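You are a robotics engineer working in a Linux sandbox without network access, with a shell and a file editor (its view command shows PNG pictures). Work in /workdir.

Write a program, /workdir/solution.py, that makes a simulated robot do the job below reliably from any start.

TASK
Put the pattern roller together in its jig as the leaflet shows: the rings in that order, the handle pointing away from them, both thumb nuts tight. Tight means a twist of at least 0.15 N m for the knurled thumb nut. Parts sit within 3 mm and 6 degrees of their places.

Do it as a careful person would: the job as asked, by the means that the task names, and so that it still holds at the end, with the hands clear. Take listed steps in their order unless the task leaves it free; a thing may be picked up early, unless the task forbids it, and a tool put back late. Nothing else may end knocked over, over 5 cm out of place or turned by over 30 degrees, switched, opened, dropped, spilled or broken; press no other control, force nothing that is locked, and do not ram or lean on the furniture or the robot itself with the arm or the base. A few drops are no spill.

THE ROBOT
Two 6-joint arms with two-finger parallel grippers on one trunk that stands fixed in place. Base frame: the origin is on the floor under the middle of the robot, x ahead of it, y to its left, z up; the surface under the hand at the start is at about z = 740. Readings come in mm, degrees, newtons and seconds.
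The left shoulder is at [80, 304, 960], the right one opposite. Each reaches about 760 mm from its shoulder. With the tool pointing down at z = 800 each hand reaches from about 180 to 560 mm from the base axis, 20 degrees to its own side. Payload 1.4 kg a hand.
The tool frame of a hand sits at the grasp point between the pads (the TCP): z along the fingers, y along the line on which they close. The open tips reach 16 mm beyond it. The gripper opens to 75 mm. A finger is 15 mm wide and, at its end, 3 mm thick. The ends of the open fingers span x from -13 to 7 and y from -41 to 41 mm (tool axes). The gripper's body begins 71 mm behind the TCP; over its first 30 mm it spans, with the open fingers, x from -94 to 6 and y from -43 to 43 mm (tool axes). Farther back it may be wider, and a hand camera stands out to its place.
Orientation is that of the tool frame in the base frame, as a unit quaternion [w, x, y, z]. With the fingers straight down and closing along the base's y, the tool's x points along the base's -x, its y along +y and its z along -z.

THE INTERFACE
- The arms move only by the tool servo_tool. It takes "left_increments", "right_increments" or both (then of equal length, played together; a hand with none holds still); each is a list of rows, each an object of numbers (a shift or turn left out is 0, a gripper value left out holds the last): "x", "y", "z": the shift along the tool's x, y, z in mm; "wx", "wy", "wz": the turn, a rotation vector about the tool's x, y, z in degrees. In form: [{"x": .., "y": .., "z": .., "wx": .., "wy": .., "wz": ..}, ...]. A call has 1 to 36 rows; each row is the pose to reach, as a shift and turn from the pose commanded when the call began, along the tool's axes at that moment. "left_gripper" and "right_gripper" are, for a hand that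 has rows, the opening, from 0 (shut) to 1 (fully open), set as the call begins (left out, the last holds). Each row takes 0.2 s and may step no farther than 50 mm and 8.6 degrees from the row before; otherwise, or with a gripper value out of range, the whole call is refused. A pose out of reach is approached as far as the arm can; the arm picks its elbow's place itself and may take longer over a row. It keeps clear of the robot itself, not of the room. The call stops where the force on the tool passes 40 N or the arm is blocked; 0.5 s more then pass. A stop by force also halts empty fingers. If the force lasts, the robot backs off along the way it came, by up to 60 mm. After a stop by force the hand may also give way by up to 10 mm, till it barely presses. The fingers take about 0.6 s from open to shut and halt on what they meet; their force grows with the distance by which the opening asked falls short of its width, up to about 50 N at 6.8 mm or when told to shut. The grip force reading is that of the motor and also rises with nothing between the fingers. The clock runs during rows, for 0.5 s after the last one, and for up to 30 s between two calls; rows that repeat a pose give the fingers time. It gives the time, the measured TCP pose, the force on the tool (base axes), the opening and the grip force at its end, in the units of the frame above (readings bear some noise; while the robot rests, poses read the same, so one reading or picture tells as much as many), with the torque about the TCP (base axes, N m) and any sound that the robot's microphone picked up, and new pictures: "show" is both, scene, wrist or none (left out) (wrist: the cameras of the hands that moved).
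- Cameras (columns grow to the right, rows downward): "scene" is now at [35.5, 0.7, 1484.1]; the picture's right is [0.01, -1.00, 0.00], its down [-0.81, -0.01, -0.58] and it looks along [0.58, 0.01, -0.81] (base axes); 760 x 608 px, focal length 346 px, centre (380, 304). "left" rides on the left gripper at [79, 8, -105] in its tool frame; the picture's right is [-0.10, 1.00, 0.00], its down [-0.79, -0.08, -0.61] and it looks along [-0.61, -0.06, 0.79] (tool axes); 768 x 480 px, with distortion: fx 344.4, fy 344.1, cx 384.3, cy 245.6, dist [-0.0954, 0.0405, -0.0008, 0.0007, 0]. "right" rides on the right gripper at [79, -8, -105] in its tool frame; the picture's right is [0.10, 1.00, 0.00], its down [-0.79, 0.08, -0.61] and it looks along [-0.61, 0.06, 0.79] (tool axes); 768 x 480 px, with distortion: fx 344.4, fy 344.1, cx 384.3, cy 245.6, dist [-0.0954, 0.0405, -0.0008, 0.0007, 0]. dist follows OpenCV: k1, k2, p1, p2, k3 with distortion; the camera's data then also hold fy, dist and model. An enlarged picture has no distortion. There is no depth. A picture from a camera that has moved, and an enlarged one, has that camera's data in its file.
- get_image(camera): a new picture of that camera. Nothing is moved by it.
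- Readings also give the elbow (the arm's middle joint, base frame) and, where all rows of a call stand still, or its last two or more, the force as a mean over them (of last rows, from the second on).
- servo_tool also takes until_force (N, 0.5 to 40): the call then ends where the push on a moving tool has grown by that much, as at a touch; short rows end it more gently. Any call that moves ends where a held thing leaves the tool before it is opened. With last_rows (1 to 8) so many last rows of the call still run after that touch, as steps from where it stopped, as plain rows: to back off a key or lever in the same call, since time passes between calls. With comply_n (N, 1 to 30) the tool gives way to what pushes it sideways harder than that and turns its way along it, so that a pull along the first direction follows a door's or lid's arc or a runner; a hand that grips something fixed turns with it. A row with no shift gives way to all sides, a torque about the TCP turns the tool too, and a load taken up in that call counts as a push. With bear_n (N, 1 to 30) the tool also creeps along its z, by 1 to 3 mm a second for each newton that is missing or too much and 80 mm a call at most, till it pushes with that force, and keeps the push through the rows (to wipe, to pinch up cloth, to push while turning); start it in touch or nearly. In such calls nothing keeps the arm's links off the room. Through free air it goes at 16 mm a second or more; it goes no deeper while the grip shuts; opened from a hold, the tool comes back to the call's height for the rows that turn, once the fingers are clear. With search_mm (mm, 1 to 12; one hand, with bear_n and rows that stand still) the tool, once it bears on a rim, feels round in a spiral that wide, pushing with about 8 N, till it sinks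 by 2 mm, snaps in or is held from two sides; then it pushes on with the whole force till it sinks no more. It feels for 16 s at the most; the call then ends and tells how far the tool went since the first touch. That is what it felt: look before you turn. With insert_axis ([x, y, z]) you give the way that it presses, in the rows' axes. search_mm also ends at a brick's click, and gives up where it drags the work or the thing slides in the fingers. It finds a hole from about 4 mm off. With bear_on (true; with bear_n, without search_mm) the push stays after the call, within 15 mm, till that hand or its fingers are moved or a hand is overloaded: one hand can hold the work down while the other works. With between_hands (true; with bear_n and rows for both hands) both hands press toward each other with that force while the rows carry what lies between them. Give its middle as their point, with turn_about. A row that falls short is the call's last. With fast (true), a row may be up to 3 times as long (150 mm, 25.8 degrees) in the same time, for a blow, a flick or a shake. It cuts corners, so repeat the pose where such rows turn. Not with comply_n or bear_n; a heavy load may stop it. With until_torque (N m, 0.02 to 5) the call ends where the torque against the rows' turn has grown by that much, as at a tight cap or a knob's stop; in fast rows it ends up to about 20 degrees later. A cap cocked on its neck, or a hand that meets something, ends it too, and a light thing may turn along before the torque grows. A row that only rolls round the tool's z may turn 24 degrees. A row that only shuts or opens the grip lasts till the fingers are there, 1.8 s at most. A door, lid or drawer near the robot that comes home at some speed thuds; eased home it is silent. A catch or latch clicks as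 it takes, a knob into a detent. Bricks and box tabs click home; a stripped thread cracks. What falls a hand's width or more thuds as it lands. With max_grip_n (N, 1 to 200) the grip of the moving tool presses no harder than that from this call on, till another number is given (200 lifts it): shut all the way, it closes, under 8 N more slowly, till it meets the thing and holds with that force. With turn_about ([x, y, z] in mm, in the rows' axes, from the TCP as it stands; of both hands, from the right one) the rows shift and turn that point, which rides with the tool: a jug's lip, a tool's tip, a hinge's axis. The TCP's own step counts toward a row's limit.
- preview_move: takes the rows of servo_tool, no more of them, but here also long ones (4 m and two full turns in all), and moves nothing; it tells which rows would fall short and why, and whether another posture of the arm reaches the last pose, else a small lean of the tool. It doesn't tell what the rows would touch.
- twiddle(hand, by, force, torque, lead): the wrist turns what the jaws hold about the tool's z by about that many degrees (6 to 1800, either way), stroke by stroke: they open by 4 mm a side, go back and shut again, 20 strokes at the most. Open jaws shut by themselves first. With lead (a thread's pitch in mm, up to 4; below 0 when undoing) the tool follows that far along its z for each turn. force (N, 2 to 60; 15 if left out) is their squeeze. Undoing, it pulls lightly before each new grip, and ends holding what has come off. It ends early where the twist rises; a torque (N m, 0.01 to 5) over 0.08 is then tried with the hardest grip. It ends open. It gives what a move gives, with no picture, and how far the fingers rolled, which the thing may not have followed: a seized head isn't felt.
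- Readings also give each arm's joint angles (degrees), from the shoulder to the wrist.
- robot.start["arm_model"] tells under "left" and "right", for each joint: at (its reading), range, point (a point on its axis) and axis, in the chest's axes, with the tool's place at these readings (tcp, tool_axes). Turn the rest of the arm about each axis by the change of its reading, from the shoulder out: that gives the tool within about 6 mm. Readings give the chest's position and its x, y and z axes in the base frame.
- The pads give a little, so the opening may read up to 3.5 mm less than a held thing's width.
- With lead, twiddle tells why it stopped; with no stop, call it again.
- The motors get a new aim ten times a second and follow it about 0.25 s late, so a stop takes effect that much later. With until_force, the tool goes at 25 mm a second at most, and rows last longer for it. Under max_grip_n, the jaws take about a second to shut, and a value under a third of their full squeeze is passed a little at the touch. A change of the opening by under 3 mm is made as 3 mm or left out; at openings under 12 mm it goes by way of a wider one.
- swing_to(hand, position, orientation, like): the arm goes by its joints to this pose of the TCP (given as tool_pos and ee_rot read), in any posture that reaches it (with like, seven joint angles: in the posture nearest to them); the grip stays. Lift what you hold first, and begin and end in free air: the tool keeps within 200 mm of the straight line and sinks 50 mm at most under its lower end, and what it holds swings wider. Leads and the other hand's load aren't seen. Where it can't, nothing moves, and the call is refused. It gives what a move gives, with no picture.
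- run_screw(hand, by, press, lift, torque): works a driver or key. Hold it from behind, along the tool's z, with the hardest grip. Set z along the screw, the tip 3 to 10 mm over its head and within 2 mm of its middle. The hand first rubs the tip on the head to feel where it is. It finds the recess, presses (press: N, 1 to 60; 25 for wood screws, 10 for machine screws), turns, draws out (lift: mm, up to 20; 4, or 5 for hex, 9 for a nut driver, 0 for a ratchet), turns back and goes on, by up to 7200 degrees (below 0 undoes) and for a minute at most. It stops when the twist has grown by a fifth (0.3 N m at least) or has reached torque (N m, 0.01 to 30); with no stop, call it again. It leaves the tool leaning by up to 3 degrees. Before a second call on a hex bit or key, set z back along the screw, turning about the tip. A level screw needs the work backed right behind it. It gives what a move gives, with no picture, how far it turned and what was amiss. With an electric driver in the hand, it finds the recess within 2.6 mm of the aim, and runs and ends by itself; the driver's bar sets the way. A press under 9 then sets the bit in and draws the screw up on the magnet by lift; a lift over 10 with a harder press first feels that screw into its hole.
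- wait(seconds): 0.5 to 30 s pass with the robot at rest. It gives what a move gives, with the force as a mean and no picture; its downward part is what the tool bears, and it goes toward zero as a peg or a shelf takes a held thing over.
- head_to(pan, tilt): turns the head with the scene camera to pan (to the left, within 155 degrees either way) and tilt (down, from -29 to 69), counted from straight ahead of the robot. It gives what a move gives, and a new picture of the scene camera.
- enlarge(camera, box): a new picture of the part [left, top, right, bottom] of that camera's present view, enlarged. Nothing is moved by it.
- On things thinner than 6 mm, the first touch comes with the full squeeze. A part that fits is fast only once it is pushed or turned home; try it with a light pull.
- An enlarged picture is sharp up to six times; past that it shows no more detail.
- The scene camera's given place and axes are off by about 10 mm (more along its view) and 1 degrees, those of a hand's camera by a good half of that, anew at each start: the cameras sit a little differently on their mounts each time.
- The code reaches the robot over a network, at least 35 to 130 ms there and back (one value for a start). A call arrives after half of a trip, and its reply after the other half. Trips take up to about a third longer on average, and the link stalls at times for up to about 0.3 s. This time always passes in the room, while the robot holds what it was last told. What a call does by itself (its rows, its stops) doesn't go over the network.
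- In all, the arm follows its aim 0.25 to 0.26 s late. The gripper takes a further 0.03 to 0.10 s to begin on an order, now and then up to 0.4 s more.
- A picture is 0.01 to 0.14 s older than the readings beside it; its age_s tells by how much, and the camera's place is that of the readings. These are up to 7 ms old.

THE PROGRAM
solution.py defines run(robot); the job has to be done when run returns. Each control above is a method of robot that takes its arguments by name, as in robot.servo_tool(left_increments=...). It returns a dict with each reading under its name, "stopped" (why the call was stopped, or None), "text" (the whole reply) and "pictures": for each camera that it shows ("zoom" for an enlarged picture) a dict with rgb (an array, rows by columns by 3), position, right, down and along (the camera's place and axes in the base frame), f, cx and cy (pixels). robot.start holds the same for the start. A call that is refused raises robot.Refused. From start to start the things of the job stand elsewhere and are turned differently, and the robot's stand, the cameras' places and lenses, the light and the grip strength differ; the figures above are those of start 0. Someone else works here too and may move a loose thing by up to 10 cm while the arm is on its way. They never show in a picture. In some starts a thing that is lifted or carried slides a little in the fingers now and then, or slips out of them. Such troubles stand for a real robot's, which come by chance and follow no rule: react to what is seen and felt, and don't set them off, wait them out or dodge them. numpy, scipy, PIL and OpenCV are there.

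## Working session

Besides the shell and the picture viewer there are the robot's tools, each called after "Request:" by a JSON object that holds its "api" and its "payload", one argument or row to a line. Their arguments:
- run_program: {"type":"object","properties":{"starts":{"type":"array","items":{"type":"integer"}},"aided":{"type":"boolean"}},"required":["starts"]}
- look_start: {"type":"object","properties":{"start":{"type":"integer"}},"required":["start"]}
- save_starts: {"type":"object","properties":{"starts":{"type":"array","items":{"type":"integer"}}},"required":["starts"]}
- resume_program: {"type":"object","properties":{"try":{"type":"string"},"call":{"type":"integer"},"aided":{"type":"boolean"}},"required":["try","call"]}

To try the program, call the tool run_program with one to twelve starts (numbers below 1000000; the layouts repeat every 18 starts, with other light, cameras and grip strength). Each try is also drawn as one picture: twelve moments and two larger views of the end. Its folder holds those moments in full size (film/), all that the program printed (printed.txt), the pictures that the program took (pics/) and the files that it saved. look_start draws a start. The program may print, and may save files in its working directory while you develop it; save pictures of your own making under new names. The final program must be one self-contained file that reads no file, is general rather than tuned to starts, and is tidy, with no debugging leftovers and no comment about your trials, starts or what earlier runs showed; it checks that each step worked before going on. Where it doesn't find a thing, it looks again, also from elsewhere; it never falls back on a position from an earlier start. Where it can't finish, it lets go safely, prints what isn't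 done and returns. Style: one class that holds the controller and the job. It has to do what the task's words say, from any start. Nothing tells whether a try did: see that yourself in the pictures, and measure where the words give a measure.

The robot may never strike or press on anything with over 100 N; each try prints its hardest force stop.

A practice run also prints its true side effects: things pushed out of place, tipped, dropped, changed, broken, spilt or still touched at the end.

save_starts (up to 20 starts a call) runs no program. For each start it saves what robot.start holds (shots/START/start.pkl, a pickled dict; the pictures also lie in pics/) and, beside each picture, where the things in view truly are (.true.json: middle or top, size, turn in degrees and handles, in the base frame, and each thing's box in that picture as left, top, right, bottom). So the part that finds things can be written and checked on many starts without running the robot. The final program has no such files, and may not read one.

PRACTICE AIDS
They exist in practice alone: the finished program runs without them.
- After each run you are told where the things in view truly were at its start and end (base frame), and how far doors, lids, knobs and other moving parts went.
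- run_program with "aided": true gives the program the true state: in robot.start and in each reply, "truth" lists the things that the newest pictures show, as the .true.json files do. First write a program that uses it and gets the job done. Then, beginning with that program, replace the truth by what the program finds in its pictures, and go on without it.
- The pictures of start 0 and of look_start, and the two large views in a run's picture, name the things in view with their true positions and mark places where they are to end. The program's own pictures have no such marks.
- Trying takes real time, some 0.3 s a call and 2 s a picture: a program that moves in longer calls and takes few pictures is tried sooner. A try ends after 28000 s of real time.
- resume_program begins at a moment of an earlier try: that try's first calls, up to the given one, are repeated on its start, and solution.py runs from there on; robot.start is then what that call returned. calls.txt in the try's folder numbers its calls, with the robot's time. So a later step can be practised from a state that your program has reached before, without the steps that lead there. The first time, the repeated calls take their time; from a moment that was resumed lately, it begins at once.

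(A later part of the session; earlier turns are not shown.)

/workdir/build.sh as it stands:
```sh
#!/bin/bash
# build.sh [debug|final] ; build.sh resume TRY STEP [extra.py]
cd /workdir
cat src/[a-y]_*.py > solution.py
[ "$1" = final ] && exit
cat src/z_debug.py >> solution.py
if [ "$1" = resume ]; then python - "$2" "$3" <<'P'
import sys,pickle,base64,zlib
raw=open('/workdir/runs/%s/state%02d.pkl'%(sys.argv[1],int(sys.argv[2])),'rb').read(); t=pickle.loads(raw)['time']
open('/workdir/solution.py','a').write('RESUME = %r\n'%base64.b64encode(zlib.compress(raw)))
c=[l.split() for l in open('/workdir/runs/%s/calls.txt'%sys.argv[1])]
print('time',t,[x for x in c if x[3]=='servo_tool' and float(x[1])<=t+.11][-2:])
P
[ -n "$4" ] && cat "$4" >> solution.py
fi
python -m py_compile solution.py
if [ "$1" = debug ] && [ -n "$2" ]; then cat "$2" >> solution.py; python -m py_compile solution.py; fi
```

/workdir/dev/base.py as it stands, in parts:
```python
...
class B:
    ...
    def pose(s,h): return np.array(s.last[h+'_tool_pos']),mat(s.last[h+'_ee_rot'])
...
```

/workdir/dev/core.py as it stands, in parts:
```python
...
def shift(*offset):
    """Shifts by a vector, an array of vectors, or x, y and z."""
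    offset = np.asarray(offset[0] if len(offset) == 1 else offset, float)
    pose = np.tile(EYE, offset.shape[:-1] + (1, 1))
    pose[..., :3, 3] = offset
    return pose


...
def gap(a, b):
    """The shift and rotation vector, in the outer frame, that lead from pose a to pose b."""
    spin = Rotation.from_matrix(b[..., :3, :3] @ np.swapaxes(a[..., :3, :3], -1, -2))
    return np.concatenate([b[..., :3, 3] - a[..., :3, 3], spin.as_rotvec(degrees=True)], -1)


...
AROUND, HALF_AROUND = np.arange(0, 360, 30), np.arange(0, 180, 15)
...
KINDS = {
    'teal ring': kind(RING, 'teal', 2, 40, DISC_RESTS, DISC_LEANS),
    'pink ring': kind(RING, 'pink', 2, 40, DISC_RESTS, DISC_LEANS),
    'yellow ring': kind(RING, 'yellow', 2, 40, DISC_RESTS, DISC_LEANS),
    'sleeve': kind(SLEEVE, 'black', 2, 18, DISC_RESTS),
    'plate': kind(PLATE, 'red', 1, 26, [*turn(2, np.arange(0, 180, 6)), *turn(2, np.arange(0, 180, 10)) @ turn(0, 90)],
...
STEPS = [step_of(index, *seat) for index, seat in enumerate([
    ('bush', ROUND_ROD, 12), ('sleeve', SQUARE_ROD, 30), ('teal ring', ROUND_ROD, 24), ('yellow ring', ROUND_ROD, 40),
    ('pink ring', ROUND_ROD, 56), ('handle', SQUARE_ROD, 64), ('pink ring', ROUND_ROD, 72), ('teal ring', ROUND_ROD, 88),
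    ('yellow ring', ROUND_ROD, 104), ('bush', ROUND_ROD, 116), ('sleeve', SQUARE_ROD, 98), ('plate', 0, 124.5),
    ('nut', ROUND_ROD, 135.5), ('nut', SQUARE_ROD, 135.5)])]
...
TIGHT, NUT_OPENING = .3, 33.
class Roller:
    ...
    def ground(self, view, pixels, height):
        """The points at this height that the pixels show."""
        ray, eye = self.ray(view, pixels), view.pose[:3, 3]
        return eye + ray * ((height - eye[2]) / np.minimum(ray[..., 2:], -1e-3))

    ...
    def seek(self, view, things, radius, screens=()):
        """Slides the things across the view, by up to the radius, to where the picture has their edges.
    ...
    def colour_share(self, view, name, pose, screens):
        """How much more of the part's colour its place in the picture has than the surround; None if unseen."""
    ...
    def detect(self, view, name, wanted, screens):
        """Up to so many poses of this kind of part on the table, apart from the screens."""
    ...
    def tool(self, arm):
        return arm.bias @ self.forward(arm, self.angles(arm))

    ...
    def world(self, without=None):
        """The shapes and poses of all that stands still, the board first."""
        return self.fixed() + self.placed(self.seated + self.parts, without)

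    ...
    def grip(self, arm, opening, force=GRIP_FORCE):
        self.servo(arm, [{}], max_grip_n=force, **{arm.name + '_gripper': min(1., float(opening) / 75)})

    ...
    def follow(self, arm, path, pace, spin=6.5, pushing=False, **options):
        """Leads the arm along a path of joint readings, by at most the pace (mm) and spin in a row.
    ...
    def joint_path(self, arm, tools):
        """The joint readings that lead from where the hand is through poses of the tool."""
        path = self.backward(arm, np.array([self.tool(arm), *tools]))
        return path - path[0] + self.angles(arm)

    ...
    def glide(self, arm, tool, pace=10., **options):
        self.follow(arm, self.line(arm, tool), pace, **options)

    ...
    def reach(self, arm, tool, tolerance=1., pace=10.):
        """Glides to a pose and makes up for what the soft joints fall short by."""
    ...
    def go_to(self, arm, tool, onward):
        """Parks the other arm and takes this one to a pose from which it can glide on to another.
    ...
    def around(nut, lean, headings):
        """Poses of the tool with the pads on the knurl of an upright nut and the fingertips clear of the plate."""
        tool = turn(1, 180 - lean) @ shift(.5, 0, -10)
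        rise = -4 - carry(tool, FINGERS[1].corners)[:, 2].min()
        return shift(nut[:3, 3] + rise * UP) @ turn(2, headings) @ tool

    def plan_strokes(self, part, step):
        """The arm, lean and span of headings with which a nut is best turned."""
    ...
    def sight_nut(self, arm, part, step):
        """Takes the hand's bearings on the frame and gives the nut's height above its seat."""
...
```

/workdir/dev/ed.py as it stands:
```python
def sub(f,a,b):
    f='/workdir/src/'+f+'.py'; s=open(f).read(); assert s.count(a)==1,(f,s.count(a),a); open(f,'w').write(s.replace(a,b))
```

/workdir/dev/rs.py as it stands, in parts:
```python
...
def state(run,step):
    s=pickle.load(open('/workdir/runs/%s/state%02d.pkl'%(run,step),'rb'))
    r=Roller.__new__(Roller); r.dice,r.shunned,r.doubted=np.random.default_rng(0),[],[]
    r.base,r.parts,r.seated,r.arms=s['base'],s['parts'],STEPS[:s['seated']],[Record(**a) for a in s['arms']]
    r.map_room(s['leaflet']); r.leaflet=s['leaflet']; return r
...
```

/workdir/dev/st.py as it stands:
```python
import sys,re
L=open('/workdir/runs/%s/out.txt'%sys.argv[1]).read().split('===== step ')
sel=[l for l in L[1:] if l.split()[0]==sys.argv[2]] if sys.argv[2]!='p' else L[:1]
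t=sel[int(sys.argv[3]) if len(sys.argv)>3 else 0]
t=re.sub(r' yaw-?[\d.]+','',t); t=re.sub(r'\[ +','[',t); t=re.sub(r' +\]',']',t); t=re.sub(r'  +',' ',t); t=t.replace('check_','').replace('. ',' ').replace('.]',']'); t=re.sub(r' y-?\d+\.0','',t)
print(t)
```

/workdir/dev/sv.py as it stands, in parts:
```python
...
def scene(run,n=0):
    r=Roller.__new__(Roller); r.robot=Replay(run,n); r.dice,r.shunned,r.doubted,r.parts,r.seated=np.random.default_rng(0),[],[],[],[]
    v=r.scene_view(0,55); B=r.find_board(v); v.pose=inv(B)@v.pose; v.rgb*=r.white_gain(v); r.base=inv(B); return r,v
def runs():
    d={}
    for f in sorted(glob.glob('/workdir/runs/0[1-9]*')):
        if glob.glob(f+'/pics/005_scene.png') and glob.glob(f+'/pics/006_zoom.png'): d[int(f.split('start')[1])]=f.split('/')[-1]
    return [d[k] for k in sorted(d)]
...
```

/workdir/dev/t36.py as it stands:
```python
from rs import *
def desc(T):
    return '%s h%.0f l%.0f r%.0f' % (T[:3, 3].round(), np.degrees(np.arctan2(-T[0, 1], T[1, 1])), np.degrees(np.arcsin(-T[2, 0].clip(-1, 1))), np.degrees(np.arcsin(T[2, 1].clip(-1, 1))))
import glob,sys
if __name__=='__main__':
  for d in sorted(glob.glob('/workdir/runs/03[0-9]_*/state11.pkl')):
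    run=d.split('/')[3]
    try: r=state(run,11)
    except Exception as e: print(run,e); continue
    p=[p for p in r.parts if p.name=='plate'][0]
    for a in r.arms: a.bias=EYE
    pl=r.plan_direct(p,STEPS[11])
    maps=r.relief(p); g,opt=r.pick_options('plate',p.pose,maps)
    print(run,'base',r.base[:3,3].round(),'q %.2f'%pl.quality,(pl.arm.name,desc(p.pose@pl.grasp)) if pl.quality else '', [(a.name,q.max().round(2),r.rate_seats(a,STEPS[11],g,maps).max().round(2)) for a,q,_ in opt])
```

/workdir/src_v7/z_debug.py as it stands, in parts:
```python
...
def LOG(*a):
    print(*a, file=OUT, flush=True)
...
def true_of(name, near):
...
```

View /workdir/pics/m.png

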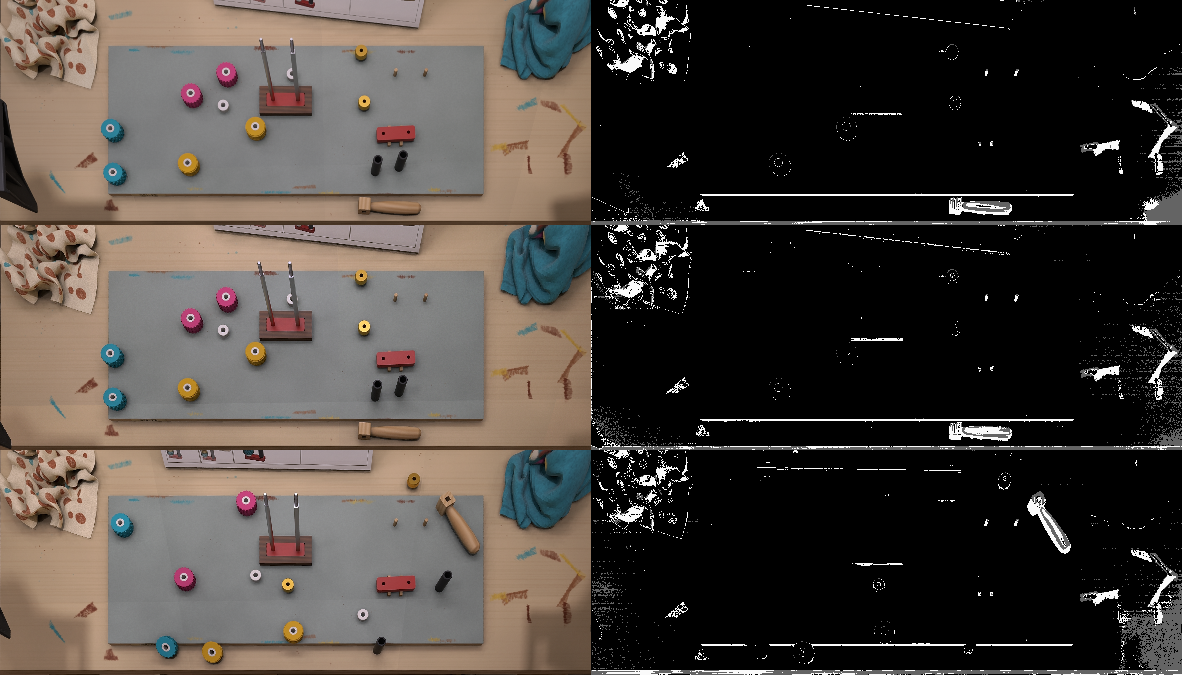

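```bash
cd /workdir/dev; cat > t40.py <<'E'
from sv import *
for run in sys.argv[1:] or runs():
    r,v=scene(run); old=r.identify
    def ident(view,name,pixel,screens):
        sh,P=old(view,name,pixel,screens)
        print('   ',r.ground(view,pixel,8).round(),'%.2f'%sh,'' if P is None else (P[:3,3].round(),'seek %.2f'%r.seek(view,[(KINDS[name].form,P)],1,screens)[0],'col %.2f'%r.colour_share(view,name,P,screens)))
        return sh,P
    r.identify=ident; t=time.time()
    print(run,[(round(s,2),p[:3,3].round()) for s,p in r.detect(v,'handle',1,r.world()[1:])],'%.1fs'%(time.time()-t))
E
python t40.py 035_start45 030_start9
```

```text
    [105. 508.   8.] 0.00 
    [ -63. -428.    8.] 0.00 
    [ -57. -452.    8.] 0.00 
    [-215.  474.    8.] 0.00 
    [-215.  438.    8.] 0.00 
    [191. 448.   8.] 0.00 
    [103. 532.   8.] 0.00 
    [-215. -440.    8.] 0.00 
    [-215.  518.    8.] 0.00 
    [-215. -416.    8.] 0.00 
    [233. 528.   8.] 0.23 (array([185., 490.,   0.]), 'seek 0.29', 'col 0.26')
035_start45 [] 19.4s
    [ -63. -428.    8.] 0.00 
    [105. 508.   8.] 0.00 
    [233. 530.   8.] 0.22 (array([185., 491.,   0.]), 'seek 0.33', 'col 0.24')
    [ -57. -452.    8.] 0.00 
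    [-215. -440.    8.] 0.00 
    [-215.  440.    8.] 0.00 
    [-215. -416.    8.] 0.00 
    [-215. -464.    8.] 0.00 
    [101. 532.   8.] 0.00 
    [-215.  474.    8.] 0.00 
    [-215.  416.    8.] 0.00 
030_start9 [] 18.2s
```

```bash
cd /workdir/dev; python - <<'E'
from ed import sub
sub('e_parts','''        spread = known.width / 6
        ground = cv2.blur(plan, (61, 61) if name == 'handle' else (41, 41))
        plan = cv2.GaussianBlur(plan, (0, 0), spread) - 1.5 * ground
''','''        if name == 'handle':
            plan = self.bars(plan)
        else:
            plan = cv2.GaussianBlur(plan, (0, 0), known.width / 6) - 1.5 * cv2.blur(plan, (41, 41))
''')
sub('e_parts','''    def detect(self, view, name, wanted, screens):''','''    @staticmethod
    def bars(plan):
        """For each 2 mm cell of a mask, how well it suits a bar of the handle's size with nothing beside it."""
        x, y = np.mgrid[-70:71:2, -70:71:2]
        scores = []
        for angle in np.radians(HALF_AROUND):
            along, across = abs(x * np.cos(angle) + y * np.sin(angle)), abs(y * np.cos(angle) - x * np.sin(angle))
            bar, flanks = (along < 60) & (across < 10), (along < 60) & (abs(across - 22) < 6)
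            scores.append(cv2.filter2D(plan, -1, bar / bar.sum() - flanks / flanks.sum(), borderType=cv2.BORDER_CONSTANT))
        return np.max(scores, 0)

    def detect(self, view, name, wanted, screens):''')
E
python t40.py
```

```text
    [-181. -188.    8.] 0.85 (array([-175., -138.,    0.]), 'seek 0.80', 'col 0.93')
030_start9 [(0.85, array([-175., -138.,    0.]))] 1.8s
    [  27. -206.    8.] 0.82 (array([  28., -150.,   12.]), 'seek 0.80', 'col 0.72')
035_start42 [(0.82, array([  28., -150.,   12.]))] 1.5s
    [-179. -186.    8.] 0.76 (array([-175., -138.,    0.]), 'seek 0.75', 'col 0.94')
035_start45 [(0.76, array([-175., -138.,    0.]))] 2.0s
    [  91. -338.    8.] 0.83 (array([  53., -303.,   12.]), 'seek 0.82', 'col 0.90')
035_start46 [(0.83, array([  53., -303.,   12.]))] 1.7s
    [  27. -204.    8.] 0.81 (array([  28., -150.,   12.]), 'seek 0.83', 'col 0.82')
035_start47 [(0.81, array([  28., -150.,   12.]))] 1.7s
```

```bash
cd /workdir/dev; python t40.py 035_start37 035_start41 035_start43 035_start48 035_start49 035_start51 030_start14; cd ..; ./build.sh debug
```

```text
    [  81. -330.    8.] 0.78 (array([ 123., -298.,   12.]), 'seek 0.77', 'col 0.90')
035_start37 [(0.78, array([ 123., -298.,   12.]))] 1.6s
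    [  27. -204.    8.] 0.79 (array([  28., -150.,   12.]), 'seek 0.80', 'col 0.83')
035_start41 [(0.79, array([  28., -150.,   12.]))] 1.4s
    [  79. -178.    8.] 0.82 (array([  36., -179.,   12.]), 'seek 0.81', 'col 0.85')
035_start43 [(0.82, array([  36., -179.,   12.]))] 2.0s
    [  61. -340.    8.] 0.81 (array([  96., -333.,   12.]), 'seek 0.80', 'col 0.89')
035_start48 [(0.81, array([  96., -333.,   12.]))] 1.7s
    [  37. -224.    8.] 0.86 (array([  23., -174.,   12.]), 'seek 0.86', 'col 0.89')
035_start49 [(0.86, array([  23., -174.,   12.]))] 2.0s
    [  27. -204.    8.] 0.82 (array([  28., -150.,   12.]), 'seek 0.77', 'col 0.83')
035_start51 [(0.82, array([  28., -150.,   12.]))] 1.2s
    [  27. -206.    8.] 0.83 (array([  28., -150.,   12.]), 'seek 0.82', 'col 0.84')
030_start14 [(0.83, array([  28., -150.,   12.]))] 1.7s
```

```bash
cd /workdir; cat > dev/undo.py <<'E'
_assemble = Roller.assemble
def assemble_and_undo(self):
    done = _assemble(self)
    for k in (12, 13) if done else ():
        part, step = self.seated[k], STEPS[k]
        plan = self.plan_strokes(part, step); arm = plan.arm
        tools = self.around(part.pose, plan.lean, plan.headings[::-1])
        self.go_to(arm, tools[0] @ shift(0, 0, -25), tools[-1]); self.sight_nut(arm, part, step)
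        for limit in .15, .25, .5:
            self.reach(arm, tools[0], 1.5, 5.); self.grip(arm, 0, 40)
            self.state = self.robot.servo_tool(**{arm.name + '_increments': [{}]}, show='wrist')
            LOG('UNDO before', limit, true_of('nut', part.pose[:3, 3]), self.state[arm.name + '_ft_torque'])
            self.follow(arm, self.joint_path(arm, tools[1:16]), 20., 1.5, until_torque=limit)
            stopped = self.state['stopped']
            self.state = self.robot.servo_tool(**{arm.name + '_increments': [{}]}, show='wrist')
            LOG('UNDO after', stopped, gap(tools[0], self.tool(arm)), true_of('nut', part.pose[:3, 3]), self.state[arm.name + '_ft_torque'])
            self.grip(arm, NUT_OPENING)
        self.glide(arm, self.tool(arm) @ shift(0, 0, -25))
    return done
Roller.assemble = assemble_and_undo
E
./build.sh resume 035_start45 11 dev/undo.py
```

```text
time 885.7 [['732', '883.6', 's', 'servo_tool'], ['733', '885.7', 's', 'servo_tool']]
```

Request:
{"api": "resume_program", "payload": {
  "try": "runs/035_start45",
  "call": 733,
  "aided": true
}}

```text
start 45: the program ran to its end; ended at 1716 s after 561 calls; force stops 0; side effects: none; picture: runs/036_start45/film.png
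truly, at the start (base frame, mm): white bush middle [559.0, 215.0, 756.0], turned 131.0 degrees; teal pattern ring middle [507.0, 436.0, 760.0], turned -73.0 degrees; yellow pattern ring middle [511.0, 149.0, 760.0], turned -90.0 degrees; pink pattern ring middle [577.0, 277.0, 760.0], turned 85.0 degrees; pink pattern ring middle [619.0, 207.0, 760.0], turned -128.0 degrees; teal pattern ring middle [420.0, 431.0, 760.0], turned 139.0 degrees; yellow pattern ring middle [439.0, 283.0, 760.0], turned 53.0 degrees; white bush middle [622.0, 77.0, 756.0], turned 31.0 degrees; black sleeve middle [438.0, -138.0, 774.0], turned -144.0 degrees; black sleeve middle [429.0, -90.0, 774.0], turned -49.0 degrees; wooden handle middle [358.0, -119.0, 752.0], turned -92.0 degrees; side plate middle [500.0, -130.0, 761.0], turned -87.0 degrees; knurled thumb nut middle [562.0, -67.0, 759.0], turned 77.0 degrees; knurled thumb nut middle [663.0, -61.0, 759.0], turned -117.0 degrees; roller frame middle [570.0, 90.0, 823.0], turned -90.0 degrees; roller project board middle [535.0, 70.0, 753.0], turned -90.0 degrees
truly, at the end (base frame, mm): white bush middle [569.0, 115.0, 764.0], turned 123.0 degrees; teal pattern ring middle [570.0, 115.0, 776.0], turned -134.0 degrees; yellow pattern ring middle [570.0, 115.0, 856.0], turned -89.0 degrees; pink pattern ring middle [570.0, 115.0, 824.0], turned 65.0 degrees; pink pattern ring middle [570.0, 115.0, 808.0], turned -177.0 degrees; teal pattern ring middle [570.0, 115.0, 840.0], turned 120.0 degrees; yellow pattern ring middle [570.0, 115.0, 792.0], turned 2.0 degrees; white bush middle [570.0, 115.0, 868.0], turned -13.0 degrees; black sleeve middle [570.0, 65.0, 850.0], turned -121.0 degrees; black sleeve middle [570.0,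 64.0, 782.0], turned -34.0 degrees; wooden handle middle [571.0, 14.0, 816.0], turned -89.0 degrees; side plate middle [570.0, 90.0, 877.0], turned -90.0 degrees; knurled thumb nut middle [570.0, 65.0, 888.0], turned 33.0 degrees; knurled thumb nut middle [570.0, 115.0, 888.0], turned -137.0 degrees
True
```

```bash
cd /workdir/dev; python st.py 036_start45 11 | cut -c1-170; grep -E "UNDO|plan_strokes|sight_nut|SOUND|real|!!" ../runs/036_start45/out.txt | cut -c1-210; grep -E "stroke: \(40" ../runs/036_start45/out.txt | cut -c1-230 | sed 's/  */ /g'
```

```text
11 plate time 885.7 real 1286 
 plan plate left q0.28 open 41 [-35.2 -195.1 22.7] h-87 l50 r0 
 travel left to [-37.2 -153 58] h-87 l50 r-0 pace [4 28 33]
 891.1 take_bearings: left True off [-0.6 -0.7 0.7 -0.1 0.2 -0.2] bias [-0.9 -0.2 1] q3 60 v [-21 -4 11] [92]
 891.1 inspect: plate [-34.9 -199.7 9] ax[-0 -0] moved [0.1 0.3 -0 0 0 0.2] #1 TRUE [-35 -200 9] t0 [100 100]
 895.4 inspect: plate [-34.2 -201.1 9] ax[-0 0] moved [0.6 -1.3 0 -0 -0 -0] #2 TRUE [-35 -200 9] t0 [99 38]
 900.3 reach: miss [0.4 -0.4 1.4 -0.2 -0.2 -0.1] 
 903.1 hold: slid [1.2 -0 -0.4 -0.2] w 25.0 F [0 -1 -2] #3 TRUE [-37 -199 13] t1 [93 52]
 travel left to [33.5 23.7 170.4] h-90 l50 r3 pace [4 28 36]
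 908.6 take_bearings: left True off [-1 0 -0.3 0 0.6 0.3] bias [-1 -0.1 0.1] q3 32 v [-21 -4 11] [83]
 908.6 aim: [-0.1 -0.7 156.7] ax[-2.7 0.3] corr [-0.2 0.5 0.1] slid [-0.4 -0 0.7 -0.1] F [-3 -0 0] #4 TRUE [0 -1 157] t3 [99 99 89]
 910.6 aim: [1.6 -0.6 150.5] ax[-2.9 -0.1] corr [-0.2 0.1 1] slid [0 -0 -0 0] F [1 -1 0] #5 TRUE [1 -1 149] t3 [99 99 86]
 911.9 aim: [1 0.3 145.6] ax[-3 0.1] corr [-0.3 1 -0.1] slid [-0 0 0.1 -0] F [6 -0 0] #6 TRUE [1 0 145] t3 [97 97 88]
 913.2 aim: [1 0.2 151.1] ax[-3.4 0.1] corr [-0.3 0.7 0.3] slid [-0 0 -0 -0] F [-10 1 -2] #7 TRUE [1 0 151] t3 [98 98 90]
 914.6 aim: [-0.9 0.2 147.6] ax[-3.1 0.1] corr [-0.2 1 -0.5] slid [-0 -0 0.1 -0] F [6 -0 -1] #8 TRUE [-1 0 147] t3 [99 99 90]
 916.7 hold: SINK [-0.3 0.2 141.7] ax[-3.1 0] slid [0.4 0 -0.6 0] w 25.0 F [5 -0 0] #9 TRUE [0 -1 142] t3 [97 97]
 918.3 hold: SINK [-0.2 -0.1 136.9] ax[-3.2 0.1] slid [-0.1 -0 0.1 -0] w 25.0 F [-3 2 -1] #10 TRUE [0 -1 137] t3 [97 97]
 919.9 hold: SINK [-0.1 -0.6 127.5] ax[-3.2 0.1] slid [0 -0 -0 -0] w 25.0 F [5 0 0] #11 TRUE [0 -1 128] t3 [95 95]
 release at [34 23.5 141.9] h-90 l50 r4 [34.9 19.4 127.5] ax[-3.2 0.1]
 923.1 find_on_rod: -0.09411817116978227 score 0.80 at seat 0.80 median 0.16 #12 TRUE [0 -1 125] t0 [95 54]

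===== step 11 plate time 885.7 real 1286 
===== step 12 nut time 923.1 real 1372 TRUE [ 0.  0. 71.] t0 y-90.0
 997.1 plan_strokes: q1.11 left lean 35 [ 20. -60.] 
1001.7 sight_nut: height 5.82 [34 82 28]
1036.7 sight_nut: height 4.83 [40 82 82]
1073.2 sight_nut: height 4.00 [37 80 80]
1105.7 sight_nut: height 3.25 [37 79 79]
1141.2 sight_nut: height 2.28 [84 41 33]
1173.8 sight_nut: height 1.44 [84 40 36]
1211.3 sight_nut: height 0.66 [34 85 85]
1252.7 sight_nut: height 0.00 [97 39 82]
1259.9 sight_nut: height 0.05 [97 40 83]
1269.1 sight_nut: height 0.01 [95 40 82]
1276.8 sight_nut: height -0.04 [97 41 83]
1281.7 sight_nut: height -0.02 [97 43 86]
===== step 13 nut time 1283.7 real 3131 TRUE [ 0.  0. 71.] t0 y-90.0
1317.6 plan_strokes: q0.92 left lean 40 [ 20. -70.] 
1330.1 sight_nut: height 6.16 [30 31 79]
1370.4 sight_nut: height 5.23 [79 79 35]
1412.0 sight_nut: height 4.22 [34 77 35]
1447.5 sight_nut: height 3.20 [38 78 34]
1483.0 sight_nut: height 2.25 [88 81 82]
1520.0 sight_nut: height 1.24 [35 84 34]
1565.4 sight_nut: height 0.30 [90 35 80]
1575.1 sight_nut: height 0.17 [100  41  82]
1582.4 sight_nut: height 0.11 [99 40 82]
1590.9 sight_nut: height 0.10 [98 40 81]
1599.3 sight_nut: height 0.10 [98 41 80]
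1611.3 sight_nut: height 0.12 [100  40  82]
1620.2 sight_nut: height 0.12 [100  41  81]
1623.0 plan_strokes: q1.11 left lean 35 [ 20. -60.] 
1626.6 sight_nut: height 0.02 [96 40 80]
1635.4 sight_nut: height -0.03 [96 38 82]
1637.5 plan_strokes: q1.11 left lean 35 [ 20. -60.] 
1642.6 sight_nut: height -0.02 [91 38 82]
UNDO before 0.15 TRUE [  0.  25. 136.] t0 y-173.0 [-0.1, -0.04, 0.02]
UNDO after stopped in row 3 (left hand): the torque grew by the amount asked; the commanded pose is now the measured one [ 0.2 -0.1 -1.4  0.2 -0.1  0.8] TRUE [ -1.  25. 136.] t0 y-172.0 [-0.04, -0.06, -0.04]
UNDO before 0.25 TRUE [  0.  25. 136.] t0 y-172.0 [-0.05, -0.07, 0.02]
UNDO after stopped in row 3 (left hand): the torque grew by the amount asked; the commanded pose is now the measured one [-0.4 -0.4 -0.5  0.3 -0.5  1.3] TRUE [ -1.  25. 136.] t1 y-172.0 [-0.05, -0.08, -0.02]
UNDO before 0.5 TRUE [  0.  25. 136.] t0 y-172.0 [-0.07, -0.03, 0.0]
UNDO after None [-2.9 -3.  -0.4  0.1  0.1 36.5] TRUE [  0.  25. 136.] t0 y-137.0 [0.01, 0.08, -0.08]
1672.4 plan_strokes: q0.97 left lean 40 [ 20. -70.] 
1676.3 sight_nut: height 0.03 [94 47 76]
UNDO before 0.15 TRUE [  0. -25. 136.] t0 y12.0 [-0.09, -0.07, 0.0]
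UNDO after stopped in row 11 (left hand): the torque grew by the amount asked; the commanded pose is now the measured one [-0.6 -1.6 -0.2 -0.3 -0.5 13.3] TRUE [ -1. -25. 136.] t0 y12.0 [0.0, 0.02, -0.01]
UNDO before 0.25 TRUE [  0. -25. 136.] t0 y12.0 [-0.04, -0.01, -0.02]
UNDO after stopped in row 13 (left hand): the torque grew by the amount asked; the commanded pose is now the measured one [-1.5 -1.8  0.2 -0.2 -0.8 15.8] TRUE [ -1. -25. 136.] t1 y13.0 [0.03, 0.03, 0.01]
UNDO before 0.5 TRUE [  0. -25. 136.] t0 y13.0 [0.06, 0.14, 0.0]
UNDO after None [-2.1 -3.7 -0.4 -0.1 -0.6 36.7] TRUE [  0. -25. 136.] t0 y33.0 [0.1, 0.09, -0.11]
real 6124
1202.2 stroke: (40, 4.0) (80.0, False) | at [ 0.5 24.6 141.8] h-60 l35 r-0 T [ 1. -8. 0.] F [-6. -1. -1.] w 22.7 None TRUE [ 0. 0. 71.] t0 y-90.0 | TRUE [ 0. 25. 137.] t0 y-154.0 
1211.3 stroke: (40, 4.0) (80.0, False) | at [ -0. 24.9 141.6] h-60 l35 r-0 T [9. 2. 5.] F [ 6. -1. 2.] w 22.7 None TRUE [ 0. 0. 71.] t0 y-91.0 | TRUE [ 0. 25. 136.] t0 y127.0 
1223.1 stroke: (40, 4.0) (80.0, False) | at [ -0.2 25.3 140.9] h-59 l35 r-0 T [-10. -1. 4.] F [-8. 2. 0.] w 21.4 None TRUE [ 0. 0. 71.] t0 y-90.0 | TRUE [ 0. 25. 136.] t0 y51.0 
1232.5 stroke: (40, 4.0) (80.0, False) | at [ -0.5 25.3 141.3] h-59 l35 r0 T [ 1. 10. 5.] F [ 1. -0. 2.] w 22.1 None TRUE [ 0. 0. 71.] t0 y-91.0 | TRUE [ 0. 25. 136.] t0 y-30.0 
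1241.7 stroke: (40, 4.0) (80.0, False) | at [ -0.2 25.7 140.4] h-59 l35 r0 T [ 1. -4. 6.] F [-6. -0. 0.] w 22.7 None TRUE [ 0. 0. 71.] t0 y-91.0 | TRUE [ 0. 25. 136.] t0 y-109.0 
1252.7 stroke: (40, 4.0) (62.5, True) | at [ -0.7 25.7 140. ] h-42 l34 r-1 T [ 9. 6. -2.] F [ 5. -1. 2.] w 21.4 stopped in row 18 (left hand): the torque grew by TRUE [ 0. 1. 71.] t0 y-90.0 | TRUE [ 0. 25. 136.] t0 y-155.0 
1259.9 stroke: (40, 4.0) (20.0, True) | at [ 1.8 22.9 140.2] h1 l35 r-0 T [ 2. -12. -10.] F [-5. 2. -0.] w 21.4 stopped in row 7 (left hand): the torque grew by t TRUE [ 0. 0. 71.] t0 y-89.0 | TRUE [ 0. 25. 136.] t0 y-157.0
1269.1 stroke: (40, 4.0) (20.0, True) | at [ -0.2 23.8 139.8] h-0 l35 r-1 T [ 2. 0. -12.] F [-3. 2. -0.] w 21.4 stopped in row 7 (left hand): the torque grew by t TRUE [ 0. 0. 71.] t0 y-89.0 | TRUE [ 0. 25. 136.] t0 y-158.
1276.8 stroke: (40, 4.0) (32.5, True) | at [ 3.3 23.6 142. ] h-13 l36 r-1 T [ 5. -2. 2.] F [-1. 0. -0.] w 21.4 stopped in row 10 (left hand): the torque grew by TRUE [ 0. 0. 71.] t0 y-90.0 | TRUE [ 0. 25. 136.] t0 y-170.0 
1281.7 stroke: (40, 4.0) (2.5, True) | at [ -0.9 24.1 139.8] h18 l35 r-0 T [ 9. -4. -8.] F [-8. 4. 0.] w 22.4 stopped in row 3 (left hand): the torque grew by t TRUE [ 0. 0. 71.] t0 y-90.0 | TRUE [ 0. 25. 136.] t0 y-172.0 
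1543.5 stroke: (40, 4.0) (90.0, False) | at [ -0.3 -25.1 141.1] h-70 l40 r1 T [ 1. -8. 5.] F [ 1. -0. 1.] w 21.4 None TRUE [ 0. 1. 71.] t1 y-91.0 | TRUE [ 0. -25. 136.] t0 y-136.0 
1553.4 stroke: (40, 4.0) (90.0, False) | at [ -0.3 -25. 141.1] h-69 l40 r-0 T [-8. -2. 1.] F [-7. 2. 0.] w 21.4 None TRUE [ 0. 0. 71.] t0 y-91.0 | TRUE [ 0. -25. 136.] t0 y135.0 
1565.4 stroke: (40, 4.0) (90.0, False) | at [ 1.5 -25.4 141.8] h-70 l40 r-0 T [20. 4. 11.] F [ 7. -3. 2.] w 21.4 None TRUE [ 0. 1. 71.] t1 y-91.0 | TRUE [ 0. -25. 136.] t0 y44.0 
1575.1 stroke: (40, 4.0) (22.5, True) | at [ 0.4 -25.8 139.9] h-2 l40 r-1 T [10. 7. -1.] F [ 3. -1. -0.] w 21.4 stopped in row 7 (left hand): the torque grew by t TRUE [ 0. 1. 71.] t0 y-90.0 | TRUE [ 0. -25. 136.] t0 y22.0 
1582.4 stroke: (40, 4.0) (22.5, True) | at [ -0.5 -26.4 139.6] h-3 l40 r-1 T [ 4. -5. -12.] F [-4. 2. -0.] w 21.4 stopped in row 8 (left hand): the torque grew by t TRUE [ 0. 1. 71.] t0 y-89.0 | TRUE [ 0. -25. 136.] t0 y20.0 
1590.9 stroke: (40, 4.0) (25.0, True) | at [ 0.3 -26.5 139.7] h-6 l40 r-1 T [ -4. -14. -23.] F [-5. 4. 1.] w 21.4 stopped in row 9 (left hand): the torque grew by t TRUE [ 0. 0. 71.] t0 y-89.0 | TRUE [ 0. -25. 136.] t0 y17.0 
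1599.3 stroke: (40, 4.0) (30.0, True) | at [ 2. -25.7 140.8] h-9 l40 r-1 T [ -4. -11. -15.] F [-4. 3. -1.] w 21.4 stopped in row 10 (left hand): the torque grew by TRUE [ 0. 0. 71.] t0 y-89.0 | TRUE [ 0. -25. 136.] t0 y14.0 
1611.3 stroke: (40, 4.0) (30.0, True) | at [ 1.5 -26.9 139.4] h-11 l40 r-1 T [ -3. -8. -11.] F [-5. 2. 0.] w 21.4 stopped in row 10 (left hand): the torque grew by TRUE [-1. 1. 71.] t1 y-89.0 | TRUE [ 0. -25. 136.] t0 y12.0
1620.2 stroke: (40, 4.0) (2.5, True) | at [ 0.2 -26.3 140.5] h17 l40 r-1 T [ 0. -6. -15.] F [-7. 6. -0.] w 22.7 stopped in row 3 (left hand): the torque grew by t TRUE [ 0. 0. 71.] t0 y-89.0 | TRUE [ 0. -25. 136.] t0 y12.0 
1635.4 stroke: (40, 4.0) (2.5, True) | at [ 0.4 25.7 140.7] h18 l36 r-0 T [ 4. 0. -5.] F [-7. 4. -0.] w 22.4 stopped in row 3 (left hand): the torque grew by t TRUE [ 0. 0. 71.] t0 y-90.0 | TRUE [ 0. 25. 136.] t0 y-173.0 
```

```bash
cd /workdir; awk 'length>120 {print FILENAME":"FNR": "$0}' src/[a-y]_*.py; ./build.sh final; python -m pyflakes solution.py 2>&1 | head; python - <<'E'
import re,ast
s=open('/workdir/solution.py').read(); t=ast.parse(s)
names=[n.name for n in ast.walk(t) if isinstance(n,ast.FunctionDef)]+[x.id for n in t.body if isinstance(n,ast.Assign) for x in ast.walk(n) if isinstance(x,ast.Name) and isinstance(x.ctx,ast.Store)]
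print([n for n in set(names) if len(re.findall(r'\b'+n+r'\b',s))<2])
for f in ast.walk(t):
    if isinstance(f,ast.FunctionDef):
        st={x.id for x in ast.walk(f) if isinstance(x,ast.Name) and isinstance(x.ctx,ast.Store)}|{a.arg for a in f.args.args}; ld={x.id for x in ast.walk(f) if isinstance(x,ast.Name) and isinstance(x.ctx,ast.Load)}
        if st-ld-{'_'}: print(f.name,st-ld)
E
```

```text
src/b_models.py:28: BUSH = shape([lathe((-4.05, 10.4), (-3.35, 11), (3.35, 11), (4.05, 10.4))], both_faces(4.05, [(loop(0, 4.75), 2)]), step=1.5)
src/b_models.py:29: SLEEVE = shape([lathe((-22.2, 8.46), (-21.55, 8.95), (21.55, 8.95), (22.2, 8.46))], both_faces(22.2, [(loop(0, 6.25), 1)]))
src/b_models.py:32: PLATE = shape([block(-4, 4, 38, 13.05, 4.2)], both_faces(4, [(loop(0, 3.3, at=(x, 0), sides=24), 2) for x in (25, -25)]))
src/b_models.py:98:     'handle': kind(HANDLE, 'wood', 1, 22, [pose @ turn(0, roll) for pose in turn(2, np.arange(0, 360, 6)) for roll in (0, 90)],
src/b_models.py:102:                 [*turn(2, AROUND) @ turn(1, 30), *turn(2, AROUND) @ turn(1, 150)], twins=turn(2, np.arange(0, 360, 10))),
src/b_models.py:119:     ('pink ring', ROUND_ROD, 56), ('handle', SQUARE_ROD, 64), ('pink ring', ROUND_ROD, 72), ('teal ring', ROUND_ROD, 88),
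src/b_models.py:123: FEELERS = [(0, 0), (0, 0), (-.8, 0), (.8, 0), (0, 0), (-1.5, 0), (0, .6), (0, -.6), (1.5, 0), (-.8, 0), (-2.2, 0), (2.2, 0)]
src/e_parts.py:123:             scores.append(cv2.filter2D(plan, -1, bar / bar.sum() - flanks / flanks.sum(), borderType=cv2.BORDER_CONSTANT))
src/e_parts.py:173:                 motion, share, _ = self.fit([view], [(known.form, poses[k])], poses[k][:3, 3], (.2, .2, 2, .1, .1, .1), screens)
src/g_plan.py:54:             cells = cells * size + ((points[..., k] - FLOOR_PLAN[k, 0, 0]) / CELL + .5).astype(np.int32).clip(0, size - 1)
src/g_plan.py:117:         stages = [tools @ shift(0, 0, -back) for back in (0, 14, 30, STANDOFF)] + [shift(0, 0, LIFT) @ tools] * bool(opening)
src/g_plan.py:180:             if not np.any(onward) or not any(((attitude @ grasps)[quality > 0, 2, 2] < -.55).any() for _, quality, _ in options):
src/g_plan.py:232:         if plan.quality > .1 or part.name == 'nut' or self.ease_of_picking(part.name, part.pose, self.relief(part)) > .7:
src/i_look.py:35:             self.parts += [Record(name=name, pose=pose) for _, pose in sorted(found, key=lambda item: -item[0])[:wanted]]
src/i_look.py:52:         fit = (abs(seen[:, :2] / abs(seen[:, 2:]) - (0, -.15)) < (.7, .35)).all(1) & (seen[:, 2] > 0) & (seen[:, 2] < 480)
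src/i_look.py:64:                 apart = norm((postures[:, None] - (tried or postures.mean(0)[None])) * (3, 1, 1, 1, 1, 1), axis=2).min(1)
src/y_main.py:20:             for part in [part for part in self.parts if part.name == name and norm(part.pose[:2, 3] - JIG[:2, 3]) < 220]:
src/y_main.py:57:                     self.lay_down(arm, np.vstack([self.free_spots(name, attitude, 300, maps) for attitude in attitudes]))
python3.13: No module named pyflakes
['__init__']
on_rod {'self'}
```

```bash
cd /workdir; grep -H -iE "slip|left the|leaves|fell|fall" runs/*/printed.txt | cut -c1-200; grep -H SOUND runs/0[23]*/out.txt | cut -c1-160 | head; cat runs/035_*/printed.txt | sort | uniq -c
```

```text
runs/030_start14/printed.txt:Step 14, nut: it slipped out of the fingers
runs/030_start14/out.txt:       SOUND heard: thud
      1 Making room: it is not where it was
      1 Not done: plate, nut, nut.
      1 Step 1, bush: it is not where it was
      1 Step 10, bush: it doesn't sit in the fingers as it should
      5 Step 12, plate: it is not where it was
      1 Step 12, plate: the fingers missed it
      1 Step 4, yellow ring: it is not where it was
      1 Step 6, handle: it can't be seated as it is held
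      1 Step 6, handle: it is not to be seen on its rod
      2 Step 6, handle: it is not where it was
      9 The roller is put together and both nuts are tight.
```

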